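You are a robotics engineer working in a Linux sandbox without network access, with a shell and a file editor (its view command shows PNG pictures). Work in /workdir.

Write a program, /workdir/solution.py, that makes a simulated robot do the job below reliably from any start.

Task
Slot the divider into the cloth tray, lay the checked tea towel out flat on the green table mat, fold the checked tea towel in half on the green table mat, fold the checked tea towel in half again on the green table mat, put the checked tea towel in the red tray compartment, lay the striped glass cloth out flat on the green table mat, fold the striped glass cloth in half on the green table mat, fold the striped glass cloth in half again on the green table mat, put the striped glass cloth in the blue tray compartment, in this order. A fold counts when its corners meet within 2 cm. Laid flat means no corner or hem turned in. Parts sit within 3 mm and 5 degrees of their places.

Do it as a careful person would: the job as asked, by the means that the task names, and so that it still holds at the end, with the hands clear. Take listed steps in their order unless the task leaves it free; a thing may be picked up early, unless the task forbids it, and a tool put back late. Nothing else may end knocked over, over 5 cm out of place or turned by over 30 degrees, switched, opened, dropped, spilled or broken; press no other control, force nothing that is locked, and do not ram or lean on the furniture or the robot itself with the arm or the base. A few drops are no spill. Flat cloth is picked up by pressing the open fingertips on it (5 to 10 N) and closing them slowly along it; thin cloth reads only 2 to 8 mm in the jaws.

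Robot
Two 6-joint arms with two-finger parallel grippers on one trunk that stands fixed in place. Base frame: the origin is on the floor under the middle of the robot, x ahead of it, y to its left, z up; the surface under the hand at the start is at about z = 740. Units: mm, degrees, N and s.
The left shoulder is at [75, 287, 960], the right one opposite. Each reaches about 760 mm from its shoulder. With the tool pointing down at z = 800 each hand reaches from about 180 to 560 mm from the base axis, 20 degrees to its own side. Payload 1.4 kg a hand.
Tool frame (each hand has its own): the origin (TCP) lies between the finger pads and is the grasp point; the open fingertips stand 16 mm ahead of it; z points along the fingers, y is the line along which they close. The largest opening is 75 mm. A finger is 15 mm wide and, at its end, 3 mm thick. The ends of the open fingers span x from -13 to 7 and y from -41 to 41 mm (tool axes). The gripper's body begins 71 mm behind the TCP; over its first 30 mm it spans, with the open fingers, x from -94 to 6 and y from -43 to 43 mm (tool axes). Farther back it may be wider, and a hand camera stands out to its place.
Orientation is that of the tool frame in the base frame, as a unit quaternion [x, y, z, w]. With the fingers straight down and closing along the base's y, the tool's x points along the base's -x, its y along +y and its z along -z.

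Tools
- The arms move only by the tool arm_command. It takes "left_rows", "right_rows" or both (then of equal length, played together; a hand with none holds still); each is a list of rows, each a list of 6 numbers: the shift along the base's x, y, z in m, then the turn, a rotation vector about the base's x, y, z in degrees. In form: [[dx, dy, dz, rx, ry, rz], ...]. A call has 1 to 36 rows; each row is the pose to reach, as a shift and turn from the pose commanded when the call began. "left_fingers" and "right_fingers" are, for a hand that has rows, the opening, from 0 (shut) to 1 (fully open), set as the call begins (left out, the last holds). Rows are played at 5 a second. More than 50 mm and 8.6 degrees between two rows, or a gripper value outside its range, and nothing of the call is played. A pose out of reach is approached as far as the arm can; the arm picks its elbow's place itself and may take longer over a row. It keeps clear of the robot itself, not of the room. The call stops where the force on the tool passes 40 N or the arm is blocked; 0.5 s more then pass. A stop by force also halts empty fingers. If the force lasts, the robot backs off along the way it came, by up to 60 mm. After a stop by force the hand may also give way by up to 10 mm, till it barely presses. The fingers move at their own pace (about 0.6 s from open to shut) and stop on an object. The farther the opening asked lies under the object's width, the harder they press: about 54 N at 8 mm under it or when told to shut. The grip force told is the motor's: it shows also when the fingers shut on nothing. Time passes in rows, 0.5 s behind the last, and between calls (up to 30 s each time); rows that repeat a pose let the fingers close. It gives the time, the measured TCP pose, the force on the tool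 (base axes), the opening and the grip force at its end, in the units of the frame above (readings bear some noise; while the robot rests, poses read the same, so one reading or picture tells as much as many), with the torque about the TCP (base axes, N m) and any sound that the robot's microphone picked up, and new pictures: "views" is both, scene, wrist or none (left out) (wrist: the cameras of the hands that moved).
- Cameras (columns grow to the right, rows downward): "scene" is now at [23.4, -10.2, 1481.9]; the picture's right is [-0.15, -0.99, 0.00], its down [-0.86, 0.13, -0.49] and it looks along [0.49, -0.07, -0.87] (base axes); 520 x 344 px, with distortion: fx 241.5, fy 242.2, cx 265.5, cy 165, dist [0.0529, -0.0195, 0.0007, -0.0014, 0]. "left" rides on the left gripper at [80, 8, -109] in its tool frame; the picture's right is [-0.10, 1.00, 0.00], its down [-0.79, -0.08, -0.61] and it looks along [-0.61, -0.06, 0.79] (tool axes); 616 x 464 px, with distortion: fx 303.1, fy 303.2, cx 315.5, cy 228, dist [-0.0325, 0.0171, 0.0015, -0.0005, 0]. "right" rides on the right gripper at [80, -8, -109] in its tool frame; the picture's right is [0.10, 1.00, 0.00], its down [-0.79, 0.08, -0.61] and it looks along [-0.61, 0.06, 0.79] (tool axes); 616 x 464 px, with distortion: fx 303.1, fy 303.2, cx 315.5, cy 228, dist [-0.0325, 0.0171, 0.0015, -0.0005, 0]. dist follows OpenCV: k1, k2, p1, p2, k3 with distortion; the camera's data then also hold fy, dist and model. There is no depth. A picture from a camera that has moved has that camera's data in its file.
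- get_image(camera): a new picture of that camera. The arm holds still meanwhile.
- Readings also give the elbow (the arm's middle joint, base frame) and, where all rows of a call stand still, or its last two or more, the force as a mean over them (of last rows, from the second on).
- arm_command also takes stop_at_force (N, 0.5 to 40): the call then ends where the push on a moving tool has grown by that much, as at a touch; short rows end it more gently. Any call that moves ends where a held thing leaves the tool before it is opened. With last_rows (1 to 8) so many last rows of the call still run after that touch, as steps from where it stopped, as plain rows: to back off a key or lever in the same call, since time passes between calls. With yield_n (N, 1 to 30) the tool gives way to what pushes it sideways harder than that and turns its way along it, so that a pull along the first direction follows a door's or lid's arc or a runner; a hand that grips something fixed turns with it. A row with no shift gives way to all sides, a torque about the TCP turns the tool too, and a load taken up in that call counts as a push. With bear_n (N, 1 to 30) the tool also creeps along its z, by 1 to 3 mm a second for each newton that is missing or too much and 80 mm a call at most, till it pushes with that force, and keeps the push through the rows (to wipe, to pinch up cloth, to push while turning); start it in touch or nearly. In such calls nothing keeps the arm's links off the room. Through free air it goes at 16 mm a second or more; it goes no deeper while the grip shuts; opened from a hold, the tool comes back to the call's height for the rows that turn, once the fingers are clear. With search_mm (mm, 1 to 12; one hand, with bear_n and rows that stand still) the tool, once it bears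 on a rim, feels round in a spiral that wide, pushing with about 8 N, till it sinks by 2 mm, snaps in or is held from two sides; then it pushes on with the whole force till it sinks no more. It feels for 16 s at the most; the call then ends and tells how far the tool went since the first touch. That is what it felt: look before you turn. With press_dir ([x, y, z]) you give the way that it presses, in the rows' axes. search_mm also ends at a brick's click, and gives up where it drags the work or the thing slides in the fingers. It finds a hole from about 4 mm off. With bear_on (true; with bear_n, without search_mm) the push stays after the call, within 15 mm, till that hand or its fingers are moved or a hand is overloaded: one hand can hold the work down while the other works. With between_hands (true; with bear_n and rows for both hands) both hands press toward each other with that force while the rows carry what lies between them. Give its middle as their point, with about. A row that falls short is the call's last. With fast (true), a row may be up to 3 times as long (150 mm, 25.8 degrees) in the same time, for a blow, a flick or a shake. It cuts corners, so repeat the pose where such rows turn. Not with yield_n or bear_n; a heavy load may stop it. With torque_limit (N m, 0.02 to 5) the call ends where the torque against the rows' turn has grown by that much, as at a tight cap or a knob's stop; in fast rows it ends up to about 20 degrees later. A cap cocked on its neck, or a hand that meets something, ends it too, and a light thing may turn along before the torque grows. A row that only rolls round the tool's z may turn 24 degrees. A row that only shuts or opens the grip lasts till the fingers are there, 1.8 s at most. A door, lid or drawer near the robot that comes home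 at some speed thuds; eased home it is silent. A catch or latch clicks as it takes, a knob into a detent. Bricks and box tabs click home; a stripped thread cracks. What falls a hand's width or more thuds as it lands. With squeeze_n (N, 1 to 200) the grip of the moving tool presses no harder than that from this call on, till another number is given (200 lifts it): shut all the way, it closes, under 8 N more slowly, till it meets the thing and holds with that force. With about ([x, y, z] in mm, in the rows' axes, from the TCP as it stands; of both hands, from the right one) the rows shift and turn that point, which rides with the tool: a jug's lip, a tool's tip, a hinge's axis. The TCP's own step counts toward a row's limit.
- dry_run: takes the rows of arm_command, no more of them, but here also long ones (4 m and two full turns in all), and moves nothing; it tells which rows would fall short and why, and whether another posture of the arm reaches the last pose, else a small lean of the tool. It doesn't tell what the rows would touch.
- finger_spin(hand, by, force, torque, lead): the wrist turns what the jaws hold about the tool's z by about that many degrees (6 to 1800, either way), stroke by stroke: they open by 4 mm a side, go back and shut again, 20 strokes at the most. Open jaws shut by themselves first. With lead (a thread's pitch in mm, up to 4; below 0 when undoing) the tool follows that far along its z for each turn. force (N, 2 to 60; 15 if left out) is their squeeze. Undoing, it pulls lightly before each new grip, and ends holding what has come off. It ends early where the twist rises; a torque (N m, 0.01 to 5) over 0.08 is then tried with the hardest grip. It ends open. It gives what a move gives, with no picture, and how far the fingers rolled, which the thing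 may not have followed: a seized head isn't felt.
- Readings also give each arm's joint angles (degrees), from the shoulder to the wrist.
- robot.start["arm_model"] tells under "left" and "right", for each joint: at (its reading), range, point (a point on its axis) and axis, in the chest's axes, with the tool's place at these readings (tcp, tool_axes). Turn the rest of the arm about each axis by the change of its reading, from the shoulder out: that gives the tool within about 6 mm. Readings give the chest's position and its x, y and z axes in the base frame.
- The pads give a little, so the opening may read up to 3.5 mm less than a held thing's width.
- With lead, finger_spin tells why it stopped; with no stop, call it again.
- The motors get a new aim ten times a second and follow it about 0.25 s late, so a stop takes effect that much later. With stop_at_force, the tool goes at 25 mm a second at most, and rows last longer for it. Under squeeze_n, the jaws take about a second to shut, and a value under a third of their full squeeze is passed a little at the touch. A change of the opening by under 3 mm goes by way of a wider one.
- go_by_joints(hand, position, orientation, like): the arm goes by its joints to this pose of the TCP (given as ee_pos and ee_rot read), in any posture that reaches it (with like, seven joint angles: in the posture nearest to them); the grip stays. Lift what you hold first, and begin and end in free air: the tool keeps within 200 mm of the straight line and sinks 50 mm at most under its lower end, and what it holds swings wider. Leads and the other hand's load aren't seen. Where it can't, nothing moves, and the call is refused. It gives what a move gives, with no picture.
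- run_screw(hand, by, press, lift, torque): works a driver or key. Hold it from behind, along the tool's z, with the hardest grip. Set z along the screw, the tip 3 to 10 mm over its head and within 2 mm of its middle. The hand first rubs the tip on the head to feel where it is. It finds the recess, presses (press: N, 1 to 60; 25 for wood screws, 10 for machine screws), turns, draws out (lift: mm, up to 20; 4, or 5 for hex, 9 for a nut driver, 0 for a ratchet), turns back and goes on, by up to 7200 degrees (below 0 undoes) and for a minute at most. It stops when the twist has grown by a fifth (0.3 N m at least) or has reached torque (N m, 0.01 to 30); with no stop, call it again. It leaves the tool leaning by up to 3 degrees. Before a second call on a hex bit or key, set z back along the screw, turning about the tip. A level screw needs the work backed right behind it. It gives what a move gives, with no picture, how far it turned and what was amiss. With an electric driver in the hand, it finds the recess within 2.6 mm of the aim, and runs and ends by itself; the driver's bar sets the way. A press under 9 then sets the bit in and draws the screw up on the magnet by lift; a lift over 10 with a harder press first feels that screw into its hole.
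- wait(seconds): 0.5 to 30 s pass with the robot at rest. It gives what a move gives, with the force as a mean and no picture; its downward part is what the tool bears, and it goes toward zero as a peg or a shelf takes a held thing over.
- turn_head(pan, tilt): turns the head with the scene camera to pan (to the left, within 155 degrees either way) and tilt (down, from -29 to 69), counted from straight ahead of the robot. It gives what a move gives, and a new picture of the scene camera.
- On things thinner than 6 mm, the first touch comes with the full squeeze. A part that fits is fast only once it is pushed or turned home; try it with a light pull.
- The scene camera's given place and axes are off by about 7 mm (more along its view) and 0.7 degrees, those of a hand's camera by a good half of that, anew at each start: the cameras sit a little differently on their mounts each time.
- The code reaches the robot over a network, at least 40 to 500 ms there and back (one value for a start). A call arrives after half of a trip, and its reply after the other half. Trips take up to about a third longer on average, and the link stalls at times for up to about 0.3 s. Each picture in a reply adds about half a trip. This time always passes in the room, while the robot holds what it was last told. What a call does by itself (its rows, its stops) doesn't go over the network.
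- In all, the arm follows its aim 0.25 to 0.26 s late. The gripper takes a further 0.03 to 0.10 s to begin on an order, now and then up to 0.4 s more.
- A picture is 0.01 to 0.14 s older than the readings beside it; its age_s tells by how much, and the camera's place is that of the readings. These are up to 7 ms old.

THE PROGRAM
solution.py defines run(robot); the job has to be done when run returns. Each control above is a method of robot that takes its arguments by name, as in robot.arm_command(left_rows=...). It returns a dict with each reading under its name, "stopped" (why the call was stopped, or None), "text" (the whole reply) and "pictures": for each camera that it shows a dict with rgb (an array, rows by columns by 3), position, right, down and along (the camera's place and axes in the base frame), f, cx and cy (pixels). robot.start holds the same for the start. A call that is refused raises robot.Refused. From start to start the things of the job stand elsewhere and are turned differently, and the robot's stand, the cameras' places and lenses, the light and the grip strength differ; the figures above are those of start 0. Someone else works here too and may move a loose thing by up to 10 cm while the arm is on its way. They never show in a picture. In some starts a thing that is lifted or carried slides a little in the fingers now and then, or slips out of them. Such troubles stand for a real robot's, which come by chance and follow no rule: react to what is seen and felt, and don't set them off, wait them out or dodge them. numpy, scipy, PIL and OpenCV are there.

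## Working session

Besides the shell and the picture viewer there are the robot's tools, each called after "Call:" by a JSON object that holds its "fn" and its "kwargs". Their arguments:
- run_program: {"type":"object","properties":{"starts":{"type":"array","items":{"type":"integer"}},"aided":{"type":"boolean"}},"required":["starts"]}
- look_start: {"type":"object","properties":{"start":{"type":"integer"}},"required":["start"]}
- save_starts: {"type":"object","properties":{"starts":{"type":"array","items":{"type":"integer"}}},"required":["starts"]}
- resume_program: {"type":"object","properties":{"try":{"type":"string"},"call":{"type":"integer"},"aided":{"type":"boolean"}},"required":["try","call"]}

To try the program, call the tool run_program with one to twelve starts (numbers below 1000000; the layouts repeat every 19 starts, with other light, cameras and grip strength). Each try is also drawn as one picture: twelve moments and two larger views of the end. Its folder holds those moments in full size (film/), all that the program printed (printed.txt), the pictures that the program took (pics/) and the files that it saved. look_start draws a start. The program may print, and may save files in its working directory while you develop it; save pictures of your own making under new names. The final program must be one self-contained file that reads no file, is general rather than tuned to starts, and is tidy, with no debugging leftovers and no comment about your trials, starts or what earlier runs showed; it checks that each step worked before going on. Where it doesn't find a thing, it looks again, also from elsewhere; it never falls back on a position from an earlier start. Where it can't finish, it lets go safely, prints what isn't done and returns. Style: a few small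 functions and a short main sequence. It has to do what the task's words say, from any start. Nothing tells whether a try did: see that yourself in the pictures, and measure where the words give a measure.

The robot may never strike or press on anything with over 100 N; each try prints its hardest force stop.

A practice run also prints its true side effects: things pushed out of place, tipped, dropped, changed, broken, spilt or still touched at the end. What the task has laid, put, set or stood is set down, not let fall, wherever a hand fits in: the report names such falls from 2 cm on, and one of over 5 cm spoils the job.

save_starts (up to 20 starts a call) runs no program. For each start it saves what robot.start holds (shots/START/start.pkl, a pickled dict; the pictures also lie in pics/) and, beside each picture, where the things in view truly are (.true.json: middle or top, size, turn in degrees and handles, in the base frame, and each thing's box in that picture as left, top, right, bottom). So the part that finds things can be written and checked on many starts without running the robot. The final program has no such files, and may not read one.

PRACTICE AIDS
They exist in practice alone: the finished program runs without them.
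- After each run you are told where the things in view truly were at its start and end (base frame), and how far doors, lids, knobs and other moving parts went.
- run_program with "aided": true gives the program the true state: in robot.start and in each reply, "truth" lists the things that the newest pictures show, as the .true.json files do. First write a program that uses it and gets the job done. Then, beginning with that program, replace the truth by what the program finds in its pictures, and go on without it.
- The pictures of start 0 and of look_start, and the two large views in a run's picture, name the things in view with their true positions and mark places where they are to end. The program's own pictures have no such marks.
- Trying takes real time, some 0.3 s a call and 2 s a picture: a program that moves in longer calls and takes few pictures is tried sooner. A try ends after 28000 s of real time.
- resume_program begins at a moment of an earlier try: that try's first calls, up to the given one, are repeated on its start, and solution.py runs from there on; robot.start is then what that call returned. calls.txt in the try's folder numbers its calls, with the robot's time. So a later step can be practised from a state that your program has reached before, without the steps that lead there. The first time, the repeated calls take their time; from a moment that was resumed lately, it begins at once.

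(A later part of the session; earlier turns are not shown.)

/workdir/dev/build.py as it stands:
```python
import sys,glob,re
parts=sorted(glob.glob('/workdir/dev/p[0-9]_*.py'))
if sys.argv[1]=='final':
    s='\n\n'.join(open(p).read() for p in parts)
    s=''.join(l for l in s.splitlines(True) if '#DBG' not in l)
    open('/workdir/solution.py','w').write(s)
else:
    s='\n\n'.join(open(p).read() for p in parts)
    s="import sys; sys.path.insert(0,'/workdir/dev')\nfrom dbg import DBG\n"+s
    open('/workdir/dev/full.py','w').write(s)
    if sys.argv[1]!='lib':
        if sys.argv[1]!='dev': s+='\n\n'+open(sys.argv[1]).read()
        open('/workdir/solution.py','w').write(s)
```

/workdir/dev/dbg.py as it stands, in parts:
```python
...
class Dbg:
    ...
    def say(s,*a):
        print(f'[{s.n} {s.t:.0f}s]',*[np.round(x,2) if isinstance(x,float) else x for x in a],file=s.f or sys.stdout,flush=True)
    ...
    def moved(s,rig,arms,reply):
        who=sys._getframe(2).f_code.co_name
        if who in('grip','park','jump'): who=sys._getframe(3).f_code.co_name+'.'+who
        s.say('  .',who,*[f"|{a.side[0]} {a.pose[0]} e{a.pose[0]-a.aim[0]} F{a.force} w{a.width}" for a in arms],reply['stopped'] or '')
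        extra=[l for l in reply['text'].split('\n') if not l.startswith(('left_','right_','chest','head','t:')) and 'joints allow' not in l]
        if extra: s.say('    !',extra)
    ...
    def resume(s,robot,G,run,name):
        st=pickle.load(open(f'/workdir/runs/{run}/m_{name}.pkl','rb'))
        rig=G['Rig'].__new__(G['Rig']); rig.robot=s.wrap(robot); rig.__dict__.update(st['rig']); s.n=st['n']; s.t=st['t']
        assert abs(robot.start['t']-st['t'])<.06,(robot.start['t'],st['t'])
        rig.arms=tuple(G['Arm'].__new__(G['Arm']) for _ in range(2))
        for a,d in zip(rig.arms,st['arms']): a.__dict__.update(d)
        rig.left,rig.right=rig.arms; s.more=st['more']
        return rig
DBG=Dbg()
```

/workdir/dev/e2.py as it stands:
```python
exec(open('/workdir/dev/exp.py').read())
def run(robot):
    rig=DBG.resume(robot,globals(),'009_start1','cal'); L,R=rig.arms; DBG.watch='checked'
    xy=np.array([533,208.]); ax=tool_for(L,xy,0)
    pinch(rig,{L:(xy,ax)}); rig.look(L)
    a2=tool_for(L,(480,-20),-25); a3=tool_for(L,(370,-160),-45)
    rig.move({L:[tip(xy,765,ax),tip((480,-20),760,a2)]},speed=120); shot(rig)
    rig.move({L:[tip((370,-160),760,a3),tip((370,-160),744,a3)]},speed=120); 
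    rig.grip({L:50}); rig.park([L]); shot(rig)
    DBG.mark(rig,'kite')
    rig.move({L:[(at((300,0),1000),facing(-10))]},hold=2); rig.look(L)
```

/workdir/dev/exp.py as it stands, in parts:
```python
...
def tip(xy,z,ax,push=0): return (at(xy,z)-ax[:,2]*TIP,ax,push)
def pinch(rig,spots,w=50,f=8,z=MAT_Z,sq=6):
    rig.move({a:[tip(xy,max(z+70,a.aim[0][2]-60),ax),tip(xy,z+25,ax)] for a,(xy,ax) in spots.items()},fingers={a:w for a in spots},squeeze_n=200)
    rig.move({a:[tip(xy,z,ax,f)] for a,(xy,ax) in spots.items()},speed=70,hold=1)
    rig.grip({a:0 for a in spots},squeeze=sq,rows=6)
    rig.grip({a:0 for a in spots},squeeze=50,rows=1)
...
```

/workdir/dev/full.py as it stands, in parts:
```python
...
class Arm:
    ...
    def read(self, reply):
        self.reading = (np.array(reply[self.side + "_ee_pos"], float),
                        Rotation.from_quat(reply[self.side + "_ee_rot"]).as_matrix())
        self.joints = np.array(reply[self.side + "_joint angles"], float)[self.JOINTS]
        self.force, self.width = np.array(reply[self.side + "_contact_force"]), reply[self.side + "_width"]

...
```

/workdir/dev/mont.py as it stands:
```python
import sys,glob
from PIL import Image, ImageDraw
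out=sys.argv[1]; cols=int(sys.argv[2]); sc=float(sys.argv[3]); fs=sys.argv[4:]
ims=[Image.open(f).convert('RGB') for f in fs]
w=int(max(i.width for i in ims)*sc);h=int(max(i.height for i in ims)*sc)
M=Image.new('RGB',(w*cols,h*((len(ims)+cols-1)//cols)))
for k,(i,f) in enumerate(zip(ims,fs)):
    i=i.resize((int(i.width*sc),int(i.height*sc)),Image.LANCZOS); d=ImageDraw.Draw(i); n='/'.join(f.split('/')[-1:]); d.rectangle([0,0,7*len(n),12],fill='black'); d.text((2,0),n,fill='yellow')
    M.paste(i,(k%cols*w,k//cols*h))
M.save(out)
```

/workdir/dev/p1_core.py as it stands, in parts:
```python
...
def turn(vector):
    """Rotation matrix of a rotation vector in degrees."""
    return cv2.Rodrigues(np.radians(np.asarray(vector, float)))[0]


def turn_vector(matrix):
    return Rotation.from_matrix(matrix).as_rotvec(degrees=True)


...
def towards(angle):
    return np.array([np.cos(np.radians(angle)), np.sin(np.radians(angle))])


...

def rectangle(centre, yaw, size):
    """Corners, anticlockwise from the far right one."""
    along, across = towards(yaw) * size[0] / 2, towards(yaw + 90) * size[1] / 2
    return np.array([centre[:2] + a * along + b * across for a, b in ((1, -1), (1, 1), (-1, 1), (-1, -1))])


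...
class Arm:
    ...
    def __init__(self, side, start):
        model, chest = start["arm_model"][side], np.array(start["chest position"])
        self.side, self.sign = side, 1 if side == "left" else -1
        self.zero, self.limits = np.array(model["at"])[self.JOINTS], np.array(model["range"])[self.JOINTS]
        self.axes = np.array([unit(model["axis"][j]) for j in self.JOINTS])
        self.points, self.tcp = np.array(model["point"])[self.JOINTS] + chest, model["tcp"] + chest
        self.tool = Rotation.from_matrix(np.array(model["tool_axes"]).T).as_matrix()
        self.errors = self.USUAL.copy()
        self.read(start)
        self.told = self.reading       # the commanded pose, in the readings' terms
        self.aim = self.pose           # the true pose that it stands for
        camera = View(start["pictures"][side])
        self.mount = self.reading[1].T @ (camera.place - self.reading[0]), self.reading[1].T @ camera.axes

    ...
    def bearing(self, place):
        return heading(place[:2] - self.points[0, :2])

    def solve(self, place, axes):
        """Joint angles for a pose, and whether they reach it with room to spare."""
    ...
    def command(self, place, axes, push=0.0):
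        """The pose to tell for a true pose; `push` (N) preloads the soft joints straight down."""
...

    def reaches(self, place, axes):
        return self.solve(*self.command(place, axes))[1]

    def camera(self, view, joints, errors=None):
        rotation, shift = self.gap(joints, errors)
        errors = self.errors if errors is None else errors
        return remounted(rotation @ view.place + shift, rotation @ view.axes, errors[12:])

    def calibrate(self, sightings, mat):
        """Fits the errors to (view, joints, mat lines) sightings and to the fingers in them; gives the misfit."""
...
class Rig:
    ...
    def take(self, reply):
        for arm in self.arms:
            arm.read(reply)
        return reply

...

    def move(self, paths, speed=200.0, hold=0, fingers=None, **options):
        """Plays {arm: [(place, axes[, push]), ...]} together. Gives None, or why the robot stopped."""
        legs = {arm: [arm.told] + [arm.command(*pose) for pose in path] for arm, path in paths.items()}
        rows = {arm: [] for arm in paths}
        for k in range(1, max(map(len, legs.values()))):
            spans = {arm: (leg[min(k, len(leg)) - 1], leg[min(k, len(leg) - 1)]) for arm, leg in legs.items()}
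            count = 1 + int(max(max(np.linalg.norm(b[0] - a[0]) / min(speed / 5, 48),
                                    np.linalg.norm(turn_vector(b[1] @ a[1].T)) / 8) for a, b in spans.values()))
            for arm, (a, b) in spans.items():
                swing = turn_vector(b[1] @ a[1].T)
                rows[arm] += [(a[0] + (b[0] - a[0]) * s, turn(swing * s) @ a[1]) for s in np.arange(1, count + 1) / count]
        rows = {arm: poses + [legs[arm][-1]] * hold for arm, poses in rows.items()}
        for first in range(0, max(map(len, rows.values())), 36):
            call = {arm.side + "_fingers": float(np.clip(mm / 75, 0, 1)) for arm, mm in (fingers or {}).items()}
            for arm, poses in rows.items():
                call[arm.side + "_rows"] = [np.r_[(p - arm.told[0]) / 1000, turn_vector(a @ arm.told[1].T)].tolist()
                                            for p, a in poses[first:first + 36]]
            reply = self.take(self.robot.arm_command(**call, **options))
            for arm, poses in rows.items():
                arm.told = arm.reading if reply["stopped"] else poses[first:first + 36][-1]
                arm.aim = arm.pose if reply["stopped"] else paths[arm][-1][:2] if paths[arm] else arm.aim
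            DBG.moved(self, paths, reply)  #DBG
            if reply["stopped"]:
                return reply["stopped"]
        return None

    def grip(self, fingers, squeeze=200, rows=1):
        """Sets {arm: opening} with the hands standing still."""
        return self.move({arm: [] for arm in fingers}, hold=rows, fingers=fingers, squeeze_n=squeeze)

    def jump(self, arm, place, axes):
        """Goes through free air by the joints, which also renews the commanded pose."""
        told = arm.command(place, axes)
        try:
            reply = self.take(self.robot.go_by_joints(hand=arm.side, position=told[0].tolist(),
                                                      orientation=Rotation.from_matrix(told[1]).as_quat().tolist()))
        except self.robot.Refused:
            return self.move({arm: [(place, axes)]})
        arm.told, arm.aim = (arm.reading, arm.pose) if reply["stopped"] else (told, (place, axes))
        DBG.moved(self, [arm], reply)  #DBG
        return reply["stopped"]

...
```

Call:
{"fn": "resume_program", "kwargs": {"try": "009_start1", "call": 53, "aided": true}}

```text
start 1: the program crashed; ended at 73 s after 0 calls; force stops 0; side effects: none; picture: runs/010_start1/film.png
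truly, at the start (base frame, mm): cloth tray middle [502.0, -422.0, 760.0], turned -91.0 degrees; tray divider middle [465.0, -266.0, 766.0], turned -3.0 degrees; checked tea towel middle [607.0, 301.0, 754.0]; green table mat top [575.0, -30.0, 741.0], turned -90.0 degrees; red tray compartment top [600.0, -423.0, 746.0], turned -91.0 degrees; striped glass cloth middle [398.0, 305.0, 750.0]; blue tray compartment top [404.0, -420.0, 746.0], turned -91.0 degrees
truly, at the end (base frame, mm): cloth tray middle [502.0, -422.0, 760.0], turned -91.0 degrees; tray divider middle [465.0, -266.0, 766.0], turned -3.0 degrees; checked tea towel middle [607.0, 301.0, 754.0]; green table mat top [575.0, -30.0, 741.0], turned -90.0 degrees; red tray compartment top [600.0, -423.0, 746.0], turned -91.0 degrees; striped glass cloth middle [398.0, 305.0, 750.0]; blue tray compartment top [404.0, -420.0, 746.0], turned -91.0 degrees; lemon curd jar middle [385.0, -660.0, 766.0], turned -90.0 degrees; shortbread box middle [505.0, -660.0, 756.0], turned 3.0 degrees
Traceback (most recent call last):
  File "solution.py", line 433, in run
    rig=DBG.resume(robot,globals(),'009_start1','cal'); L,R=rig.arms; DBG.watch='checked'
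  File "/workdir/dev/dbg.py", line 43, in resume
    assert abs(robot.start['t']-st['t'])<.06,(robot.start['t'],st['t'])
           ^^^^^^^^^^^^^^^^^^^^^^^^^^^^^^^^^
AssertionError: (72.8, 75.9)
```

```bash
cd /workdir; cat > dev/last.sh <<'E'
R=${R:-$(ls -dt /workdir/runs/*/ | head -1)}; echo $R; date
cut -c1-${W:-170} $R/log.txt | tail -${N:-60}
python3 /workdir/dev/mont.py /workdir/v.png ${1:-4} ${2:-0.75} $(ls $R/x_*.png | grep -v -E "${X:-scene}")
E
bash dev/last.sh
```

```text
/workdir/runs/010_start1/
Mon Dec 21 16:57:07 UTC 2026ls: cannot access '/workdir/runs/010_start1//x_*.png': No such file or directory
Traceback (most recent call last):
  File "/workdir/dev/mont.py", line 5, in <module>
    w=int(max(i.width for i in ims)*sc);h=int(max(i.height for i in ims)*sc)
          ~~~^^^^^^^^^^^^^^^^^^^^^^
ValueError: max() iterable argument is empty
```

View /workdir/v.png

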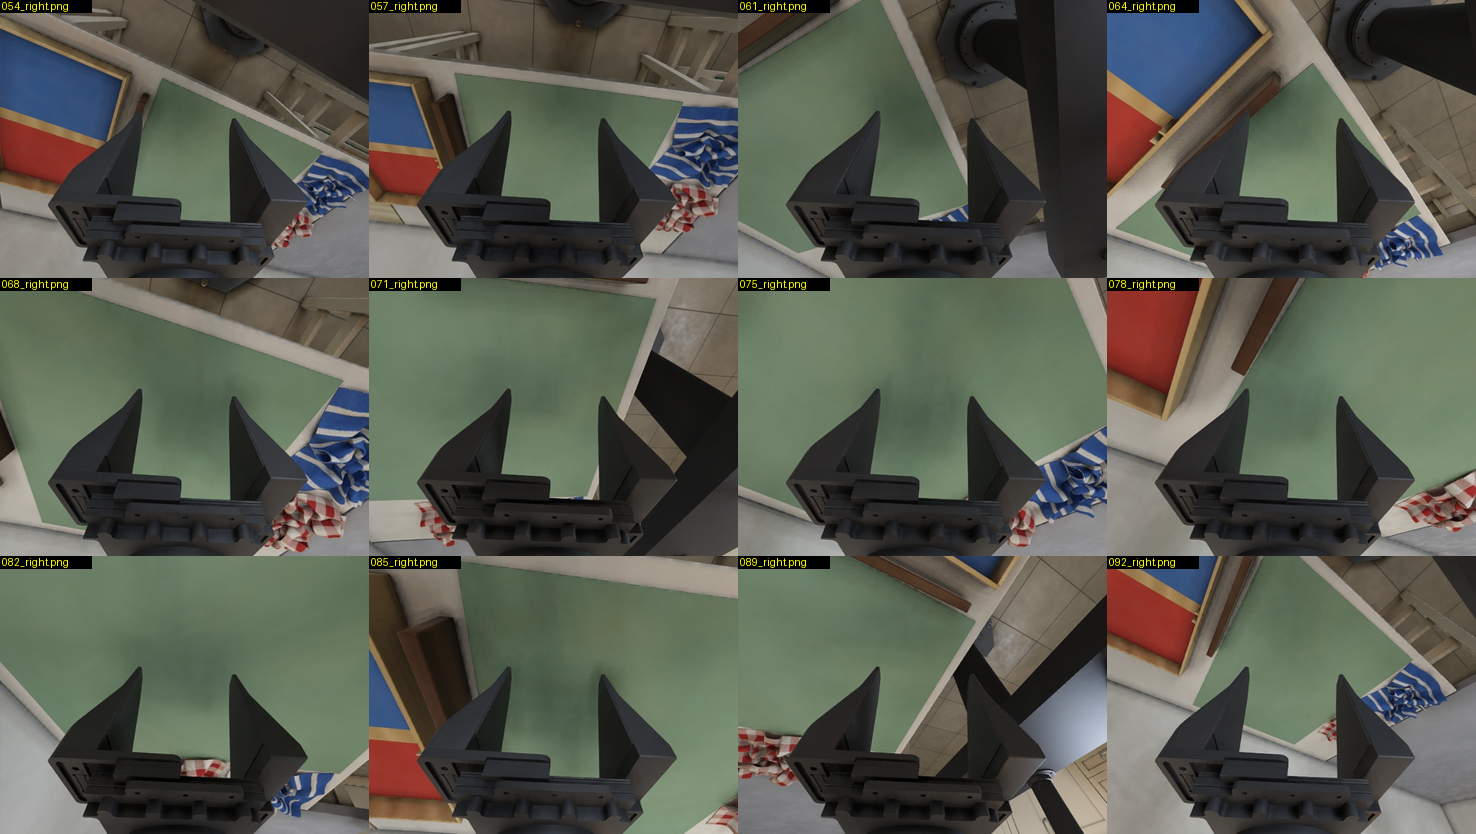

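```bash
cd /workdir; python3 - <<'E'
s=open('dev/dbg.py').read()
s=s.replace("assert abs(robot.start['t']-st['t'])<.06,(robot.start['t'],st['t'])","s.say('resume',robot.start.get('t'),st['t'],robot.start.get('left_ee_pos'),st['arms'][0]['reading'][0],robot.start.get('right_ee_pos'),st['arms'][1]['reading'][0])")
open('dev/dbg.py','w').write(s)
E
sed -i '1i rm -f /workdir/v.png' dev/last.sh
```

```text
(no output)
```

Call:
{"fn": "resume_program", "kwargs": {"try": "009_start1", "call": 53, "aided": true}}

```text
start 1: the program ran to its end; ended at 98 s after 14 calls; force stops 0; side effects: none; picture: runs/011_start1/film.png
truly, at the start (base frame, mm): cloth tray middle [502.0, -422.0, 760.0], turned -91.0 degrees; tray divider middle [465.0, -266.0, 766.0], turned -3.0 degrees; checked tea towel middle [607.0, 301.0, 754.0]; green table mat top [575.0, -30.0, 741.0], turned -90.0 degrees; red tray compartment top [600.0, -423.0, 746.0], turned -91.0 degrees; striped glass cloth middle [398.0, 305.0, 750.0]; blue tray compartment top [404.0, -420.0, 746.0], turned -91.0 degrees
truly, at the end (base frame, mm): cloth tray middle [502.0, -422.0, 760.0], turned -91.0 degrees; tray divider middle [465.0, -266.0, 766.0], turned -3.0 degrees; checked tea towel middle [607.0, 301.0, 754.0]; green table mat top [575.0, -30.0, 741.0], turned -90.0 degrees; red tray compartment top [600.0, -423.0, 746.0], turned -91.0 degrees; striped glass cloth middle [398.0, 305.0, 750.0]; blue tray compartment top [404.0, -420.0, 746.0], turned -91.0 degrees; lemon curd jar middle [385.0, -660.0, 766.0], turned -90.0 degrees; shortbread box middle [505.0, -660.0, 756.0], turned 3.0 degrees
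```

```bash
cd /workdir; bash dev/last.sh 4 0.9
```

```text
/workdir/runs/011_start1/
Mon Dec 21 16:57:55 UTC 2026
[53 76s] resume 72.8 75.9 [328.3, 357.8, 961.0] [327.8 357.8 960.7] [319.4, -351.1, 962.1] [ 319.8 -350.7  962.4]
[54 75s]   . pinch |l [498.1 228.6 921.8] e[-33.8  20.6 139.8] F[ 4.5 -0.7  1.7] w49.7 
[54 75s]     ! ['left hand out of reach, approached as far as the arm can: row 7 (row 7: joint 4 at its end (1 is at the shoulder); short by 37.0 mm and 2.0 degrees)']
[55 77s]   . pinch |l [494.  230.3 871.1] e[-37.8  22.3 114.1] F[0.9 0.3 1.2] w49.7 
[56 82s]   . pinch.grip |l [492.5 230.4 868.8] e[-39.4  22.4 111.9] F[-1.8  1.1 -0.1] w0.1 
[57 83s]   . pinch.grip |l [492.5 230.4 868.8] e[-39.4  22.4 111.9] F[-1.4  1.4  0.6] w0.1 
[58 83s]   pic left checked [[545, 413, 738], [505, 185, 748], [717, 207, 741], [669, 407, 747]] top 785.0
[59 88s]   . run |l [448.    1.8 917.6] e[-29.   20.3 142. ] F[-6.1  4.6 -2.9] w0.1 
[60 88s]   pic scene checked [[545, 413, 738], [505, 185, 748], [717, 207, 741], [669, 407, 747]] top 785.0
[61 91s]   . run |l [ 337.7 -137.2  901. ] e[-29.2  19.7 141.6] F[ 1.8 -2.5  0.7] w0.1 
[62 93s]   . run.grip |l [ 337.9 -136.6  899.8] e[-28.9  20.3 140.4] F[-0.4  0.3 -0.8] w49.7 
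[63 94s]   . run.park |l [ 337.9 -137.1  937.8] e[  13.9 -493.3  -22.2] F[-1.6  2.2  1.7] w49.7 
[63 94s]     ! ['left hand out of reach, approached as far as the arm can: row 1 (row 1: joint 4 at its end (1 is at the shoulder); short by 9.0 mm and 0.0 degrees)']
[64 94s]   pic scene checked [[545, 413, 738], [505, 185, 748], [717, 207, 741], [669, 407, 747]] top 785.0
[65 96s] MARK kite call 65 real 17
[66 98s]   . run |l [ 335.8 -137.3  935. ] e[  35.8 -137.3  -65. ] F[ 0.2  0.3 -1.5] w49.7 
[66 98s]     ! ['left hand out of reach, approached as far as the arm can: row 1 (row 1: joint 4 at its end (1 is at the shoulder); short by 39.0 mm and 2.0 degrees)']
[67 98s]   pic left checked [[545, 413, 738], [505, 185, 748], [717, 207, 741], [669, 407, 747]] top 785.0
```

View /workdir/v.png

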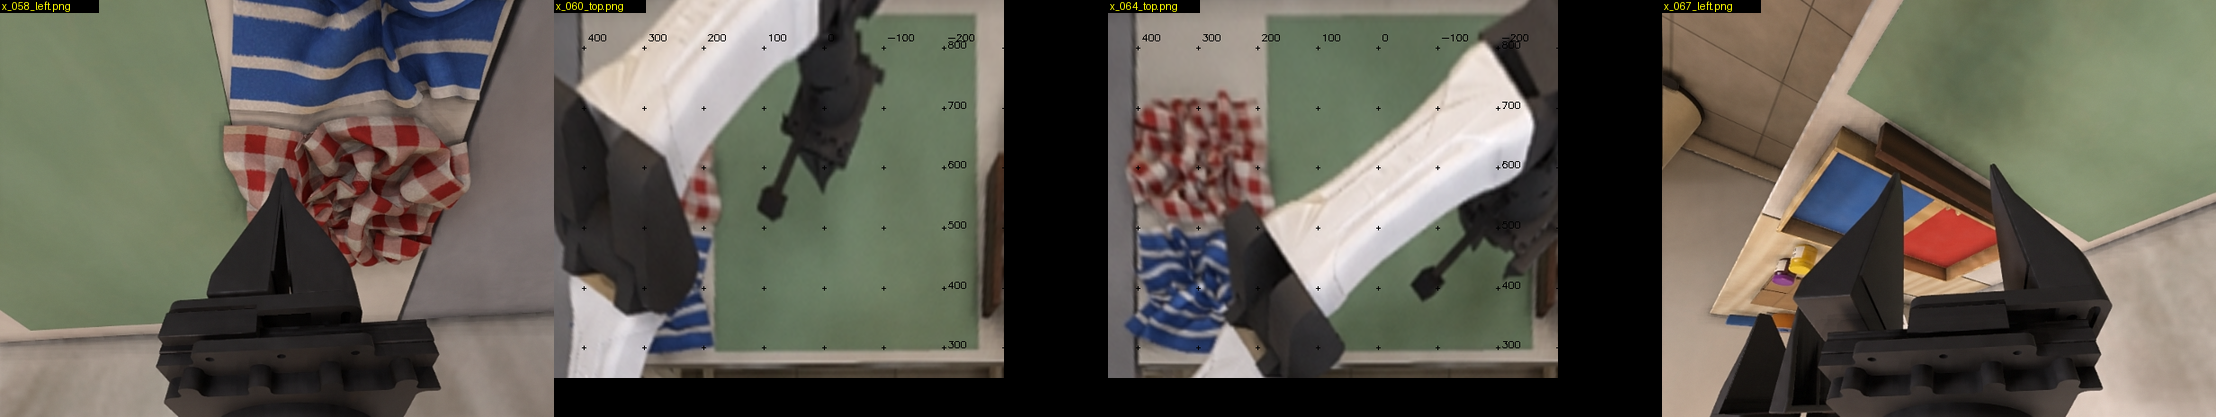

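```bash
cd /workdir; python3 - <<'E'
s=open('dev/p1_core.py').read()
a=s.index("    def reaches(self"); b=s.index("    def camera(self")
s=s[:a]+'''    def reaches(self, place, axes):
        return self.solve(*self.command(place, axes))[1]

    def leaned(self, place, axes):
        """The axes, with the fingers swung away from the shoulder as far as the place needs."""
        pivot = np.r_[towards(self.bearing(place) - 90), 0]
        return next((tried for lean in range(0, 72, 4) if self.reaches(place, tried := turn(lean * pivot) @ axes)), axes)

'''+s[b:]
a=s.index("    def move(self"); b=s.index("    def grip(self")
s=s[:a]+'''    def rows(self, paths, speed):
        """Commanded poses, five a second, along straight legs that all the given hands finish together."""
        rows, ends = {arm: [arm.told] for arm in paths}, {}
        legs = {arm: [(*arm.aim, arm.push)] + [(*pose, 0.0)[:3] for pose in path] for arm, path in paths.items()}
        for k in range(1, max(map(len, legs.values()))):
            spans = {arm: (leg[k - 1], leg[k]) for arm, leg in legs.items() if k < len(leg)}
            pieces = max(steps_between(a, b, 90, 32) for a, b in spans.values())
            for share in np.arange(1, pieces + 1) / pieces:
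                goals = {arm: rows[arm][-1] for arm in paths}
                for arm, (a, b) in spans.items():
                    place, axes = between(a, b, share)
                    ends[arm] = place, arm.leaned(place, axes), a[2] + (b[2] - a[2]) * share
                    goals[arm] = arm.command(*ends[arm])
                count = max(steps_between(rows[arm][-1], goals[arm], min(speed / 5, 48), 8) for arm in paths)
                for arm in paths:
                    rows[arm] += [between(rows[arm][-1], goals[arm], s / count) for s in range(1, count + 1)]
        return rows, ends

    def move(self, paths, speed=200.0, hold=0, fingers=None, **options):
        """Plays {arm: [(place, axes[, push]), ...]} together. Gives None, or why the robot stopped."""
        rows, ends = self.rows(paths, speed)
        rows = {arm: poses[1:] + poses[-1:] * hold for arm, poses in rows.items()}
        for first in range(0, max(map(len, rows.values())), 36):
            call = {arm.side + "_fingers": float(np.clip(mm / 75, 0, 1)) for arm, mm in (fingers or {}).items()}
            for arm, poses in rows.items():
                call[arm.side + "_rows"] = [np.r_[(p - arm.told[0]) / 1000, turn_vector(a @ arm.told[1].T)].tolist()
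                                            for p, a in poses[first:first + 36]]
            reply = self.take(self.robot.arm_command(**call, **options))
            stop = reply["stopped"] or ("out of reach" in reply["text"] and "out of reach")
            for arm, poses in rows.items():
                arm.told = poses[first:first + 36][-1]
                if stop:
                    arm.told, arm.aim, arm.push = arm.reading, arm.pose, 0.0
                elif arm in ends:
                    arm.aim, arm.push = ends[arm][:2], ends[arm][2]
            DBG.moved(self, paths, reply)  #DBG
            if stop:
                return stop
        return None

'''+s[b:]
s=s.replace('''def rectangle(centre''','''def between(a, b, share):
    return a[0] + (b[0] - a[0]) * share, turn(turn_vector(b[1] @ a[1].T) * share) @ a[1]


def steps_between(a, b, shift, angle):
    return 1 + int(max(np.linalg.norm(b[0] - a[0]) / shift, np.linalg.norm(turn_vector(b[1] @ a[1].T)) / angle))


def rectangle(centre''')
s=s.replace("        self.aim = self.pose           # the true pose that it stands for\n","        self.aim = self.pose           # the true pose that it stands for\n        self.push = 0.0\n")
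s=s.replace('''        arm.told, arm.aim = (arm.reading, arm.pose) if reply["stopped"] else (told, (place, axes))
''','''        arm.told, arm.aim = (arm.reading, arm.pose) if reply["stopped"] else (told, (place, axes))
        arm.push = 0.0
''')
s=s.replace('''        told = arm.command(place, axes)
        try:''','''        axes = arm.leaned(place, axes)
        told = arm.command(place, axes)
        try:''')
open('dev/p1_core.py','w').write(s)
s=open('dev/dbg.py').read()
s=s.replace("a.__dict__.update(d)","a.push=0.; a.__dict__.update(d)")
open('dev/dbg.py','w').write(s)
s=open('dev/exp.py').read()
s=s.replace("tip(xy,max(z+70,a.aim[0][2]-60),ax)","tip(xy,z+75,ax)")
open('dev/exp.py','w').write(s)
E
python3 dev/build.py dev/e2.py
```

```text
(no output)
```

Call:
{"fn": "resume_program", "kwargs": {"try": "009_start1", "call": 53, "aided": true}}

```text
start 1: the program ran to its end; ended at 109 s after 14 calls; force stops 0; side effects: none; picture: runs/012_start1/film.png
truly, at the start (base frame, mm): cloth tray middle [502.0, -422.0, 760.0], turned -91.0 degrees; tray divider middle [465.0, -266.0, 766.0], turned -3.0 degrees; checked tea towel middle [607.0, 301.0, 754.0]; green table mat top [575.0, -30.0, 741.0], turned -90.0 degrees; red tray compartment top [600.0, -423.0, 746.0], turned -91.0 degrees; striped glass cloth middle [398.0, 305.0, 750.0]; blue tray compartment top [404.0, -420.0, 746.0], turned -91.0 degrees
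truly, at the end (base frame, mm): cloth tray middle [502.0, -422.0, 760.0], turned -91.0 degrees; tray divider middle [465.0, -266.0, 766.0], turned -3.0 degrees; checked tea towel middle [491.0, -34.0, 748.0]; green table mat top [575.0, -30.0, 741.0], turned -90.0 degrees; red tray compartment top [600.0, -423.0, 746.0], turned -91.0 degrees; striped glass cloth middle [400.0, 297.0, 749.0]; blue tray compartment top [404.0, -420.0, 746.0], turned -91.0 degrees; lemon curd jar middle [385.0, -660.0, 766.0], turned -90.0 degrees; shortbread box middle [505.0, -660.0, 756.0], turned 3.0 degrees
```

```bash
cd /workdir; bash dev/last.sh 4 0.8
```

```text
/workdir/runs/012_start1/
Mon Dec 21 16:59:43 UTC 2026
[53 76s] resume 72.8 75.9 [328.3, 357.8, 961.0] [327.8 357.8 960.7] [319.4, -351.1, 962.1] [ 319.8 -350.7  962.4]
[54 76s]   . pinch |l [532.9 209.  786.7] e[1.  1.  4.7] F[-1.8 -0.1  0.8] w49.7 
[55 78s]   . pinch |l [528.5 209.3 759.2] e[-3.4  1.3  2.3] F[-1.   0.9  9.5] w49.8 
[56 83s]   . pinch.grip |l [529.4 208.8 758.2] e[-2.5  0.8  1.2] F[-0.1  0.6  8.3] w2.5 
[57 84s]   . pinch.grip |l [529.7 208.7 758.2] e[-2.2  0.7  1.2] F[-3.2 -0.1  8.6] w2.3 
[58 84s]   pic left checked [[545, 413, 738], [506, 201, 745], [717, 207, 741], [669, 407, 747]] top 785.0
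[59 89s]   . run |l [478.2 -17.  778.3] e[1.2 1.6 2.7] F[-7.8  5.9  0.7] w2.3 
[60 89s]   pic scene checked [[458, -10, 745], [663, -48, 742], [721, 333, 741], [482, 311, 753]] top 787.0
[61 92s]   . run |l [ 369.  -156.   763.6] e[2.1 0.9 4.2] F[  6.9 -11.1  -0.9] w2.3 
[62 98s]   . run.grip |l [ 368.4 -156.9  762.7] e[ 1.5 -0.1  3.4] F[-0.3  1.1  1.1] w50.3 
[63 102s]   . run.park |l [324.9 357.5 959.7] e[ 0.9  1.3 -0.3] F[-0.6  0.8 -0.3] w50.3 
[64 102s]   pic scene checked [[340, -165, 743], [540, -229, 742], [669, 140, 742], [426, 158, 745]] top 773.0
[65 105s] MARK kite call 65 real 59
[66 109s]   . run |l [302.2   3.  999.8] e[ 2.2  3.  -0.2] F[ 1.4 -0.8 -0.7] w50.3 
[67 109s]   pic left checked [[340, -165, 743], [540, -229, 742], [669, 140, 742], [426, 158, 745]] top 773.0
```

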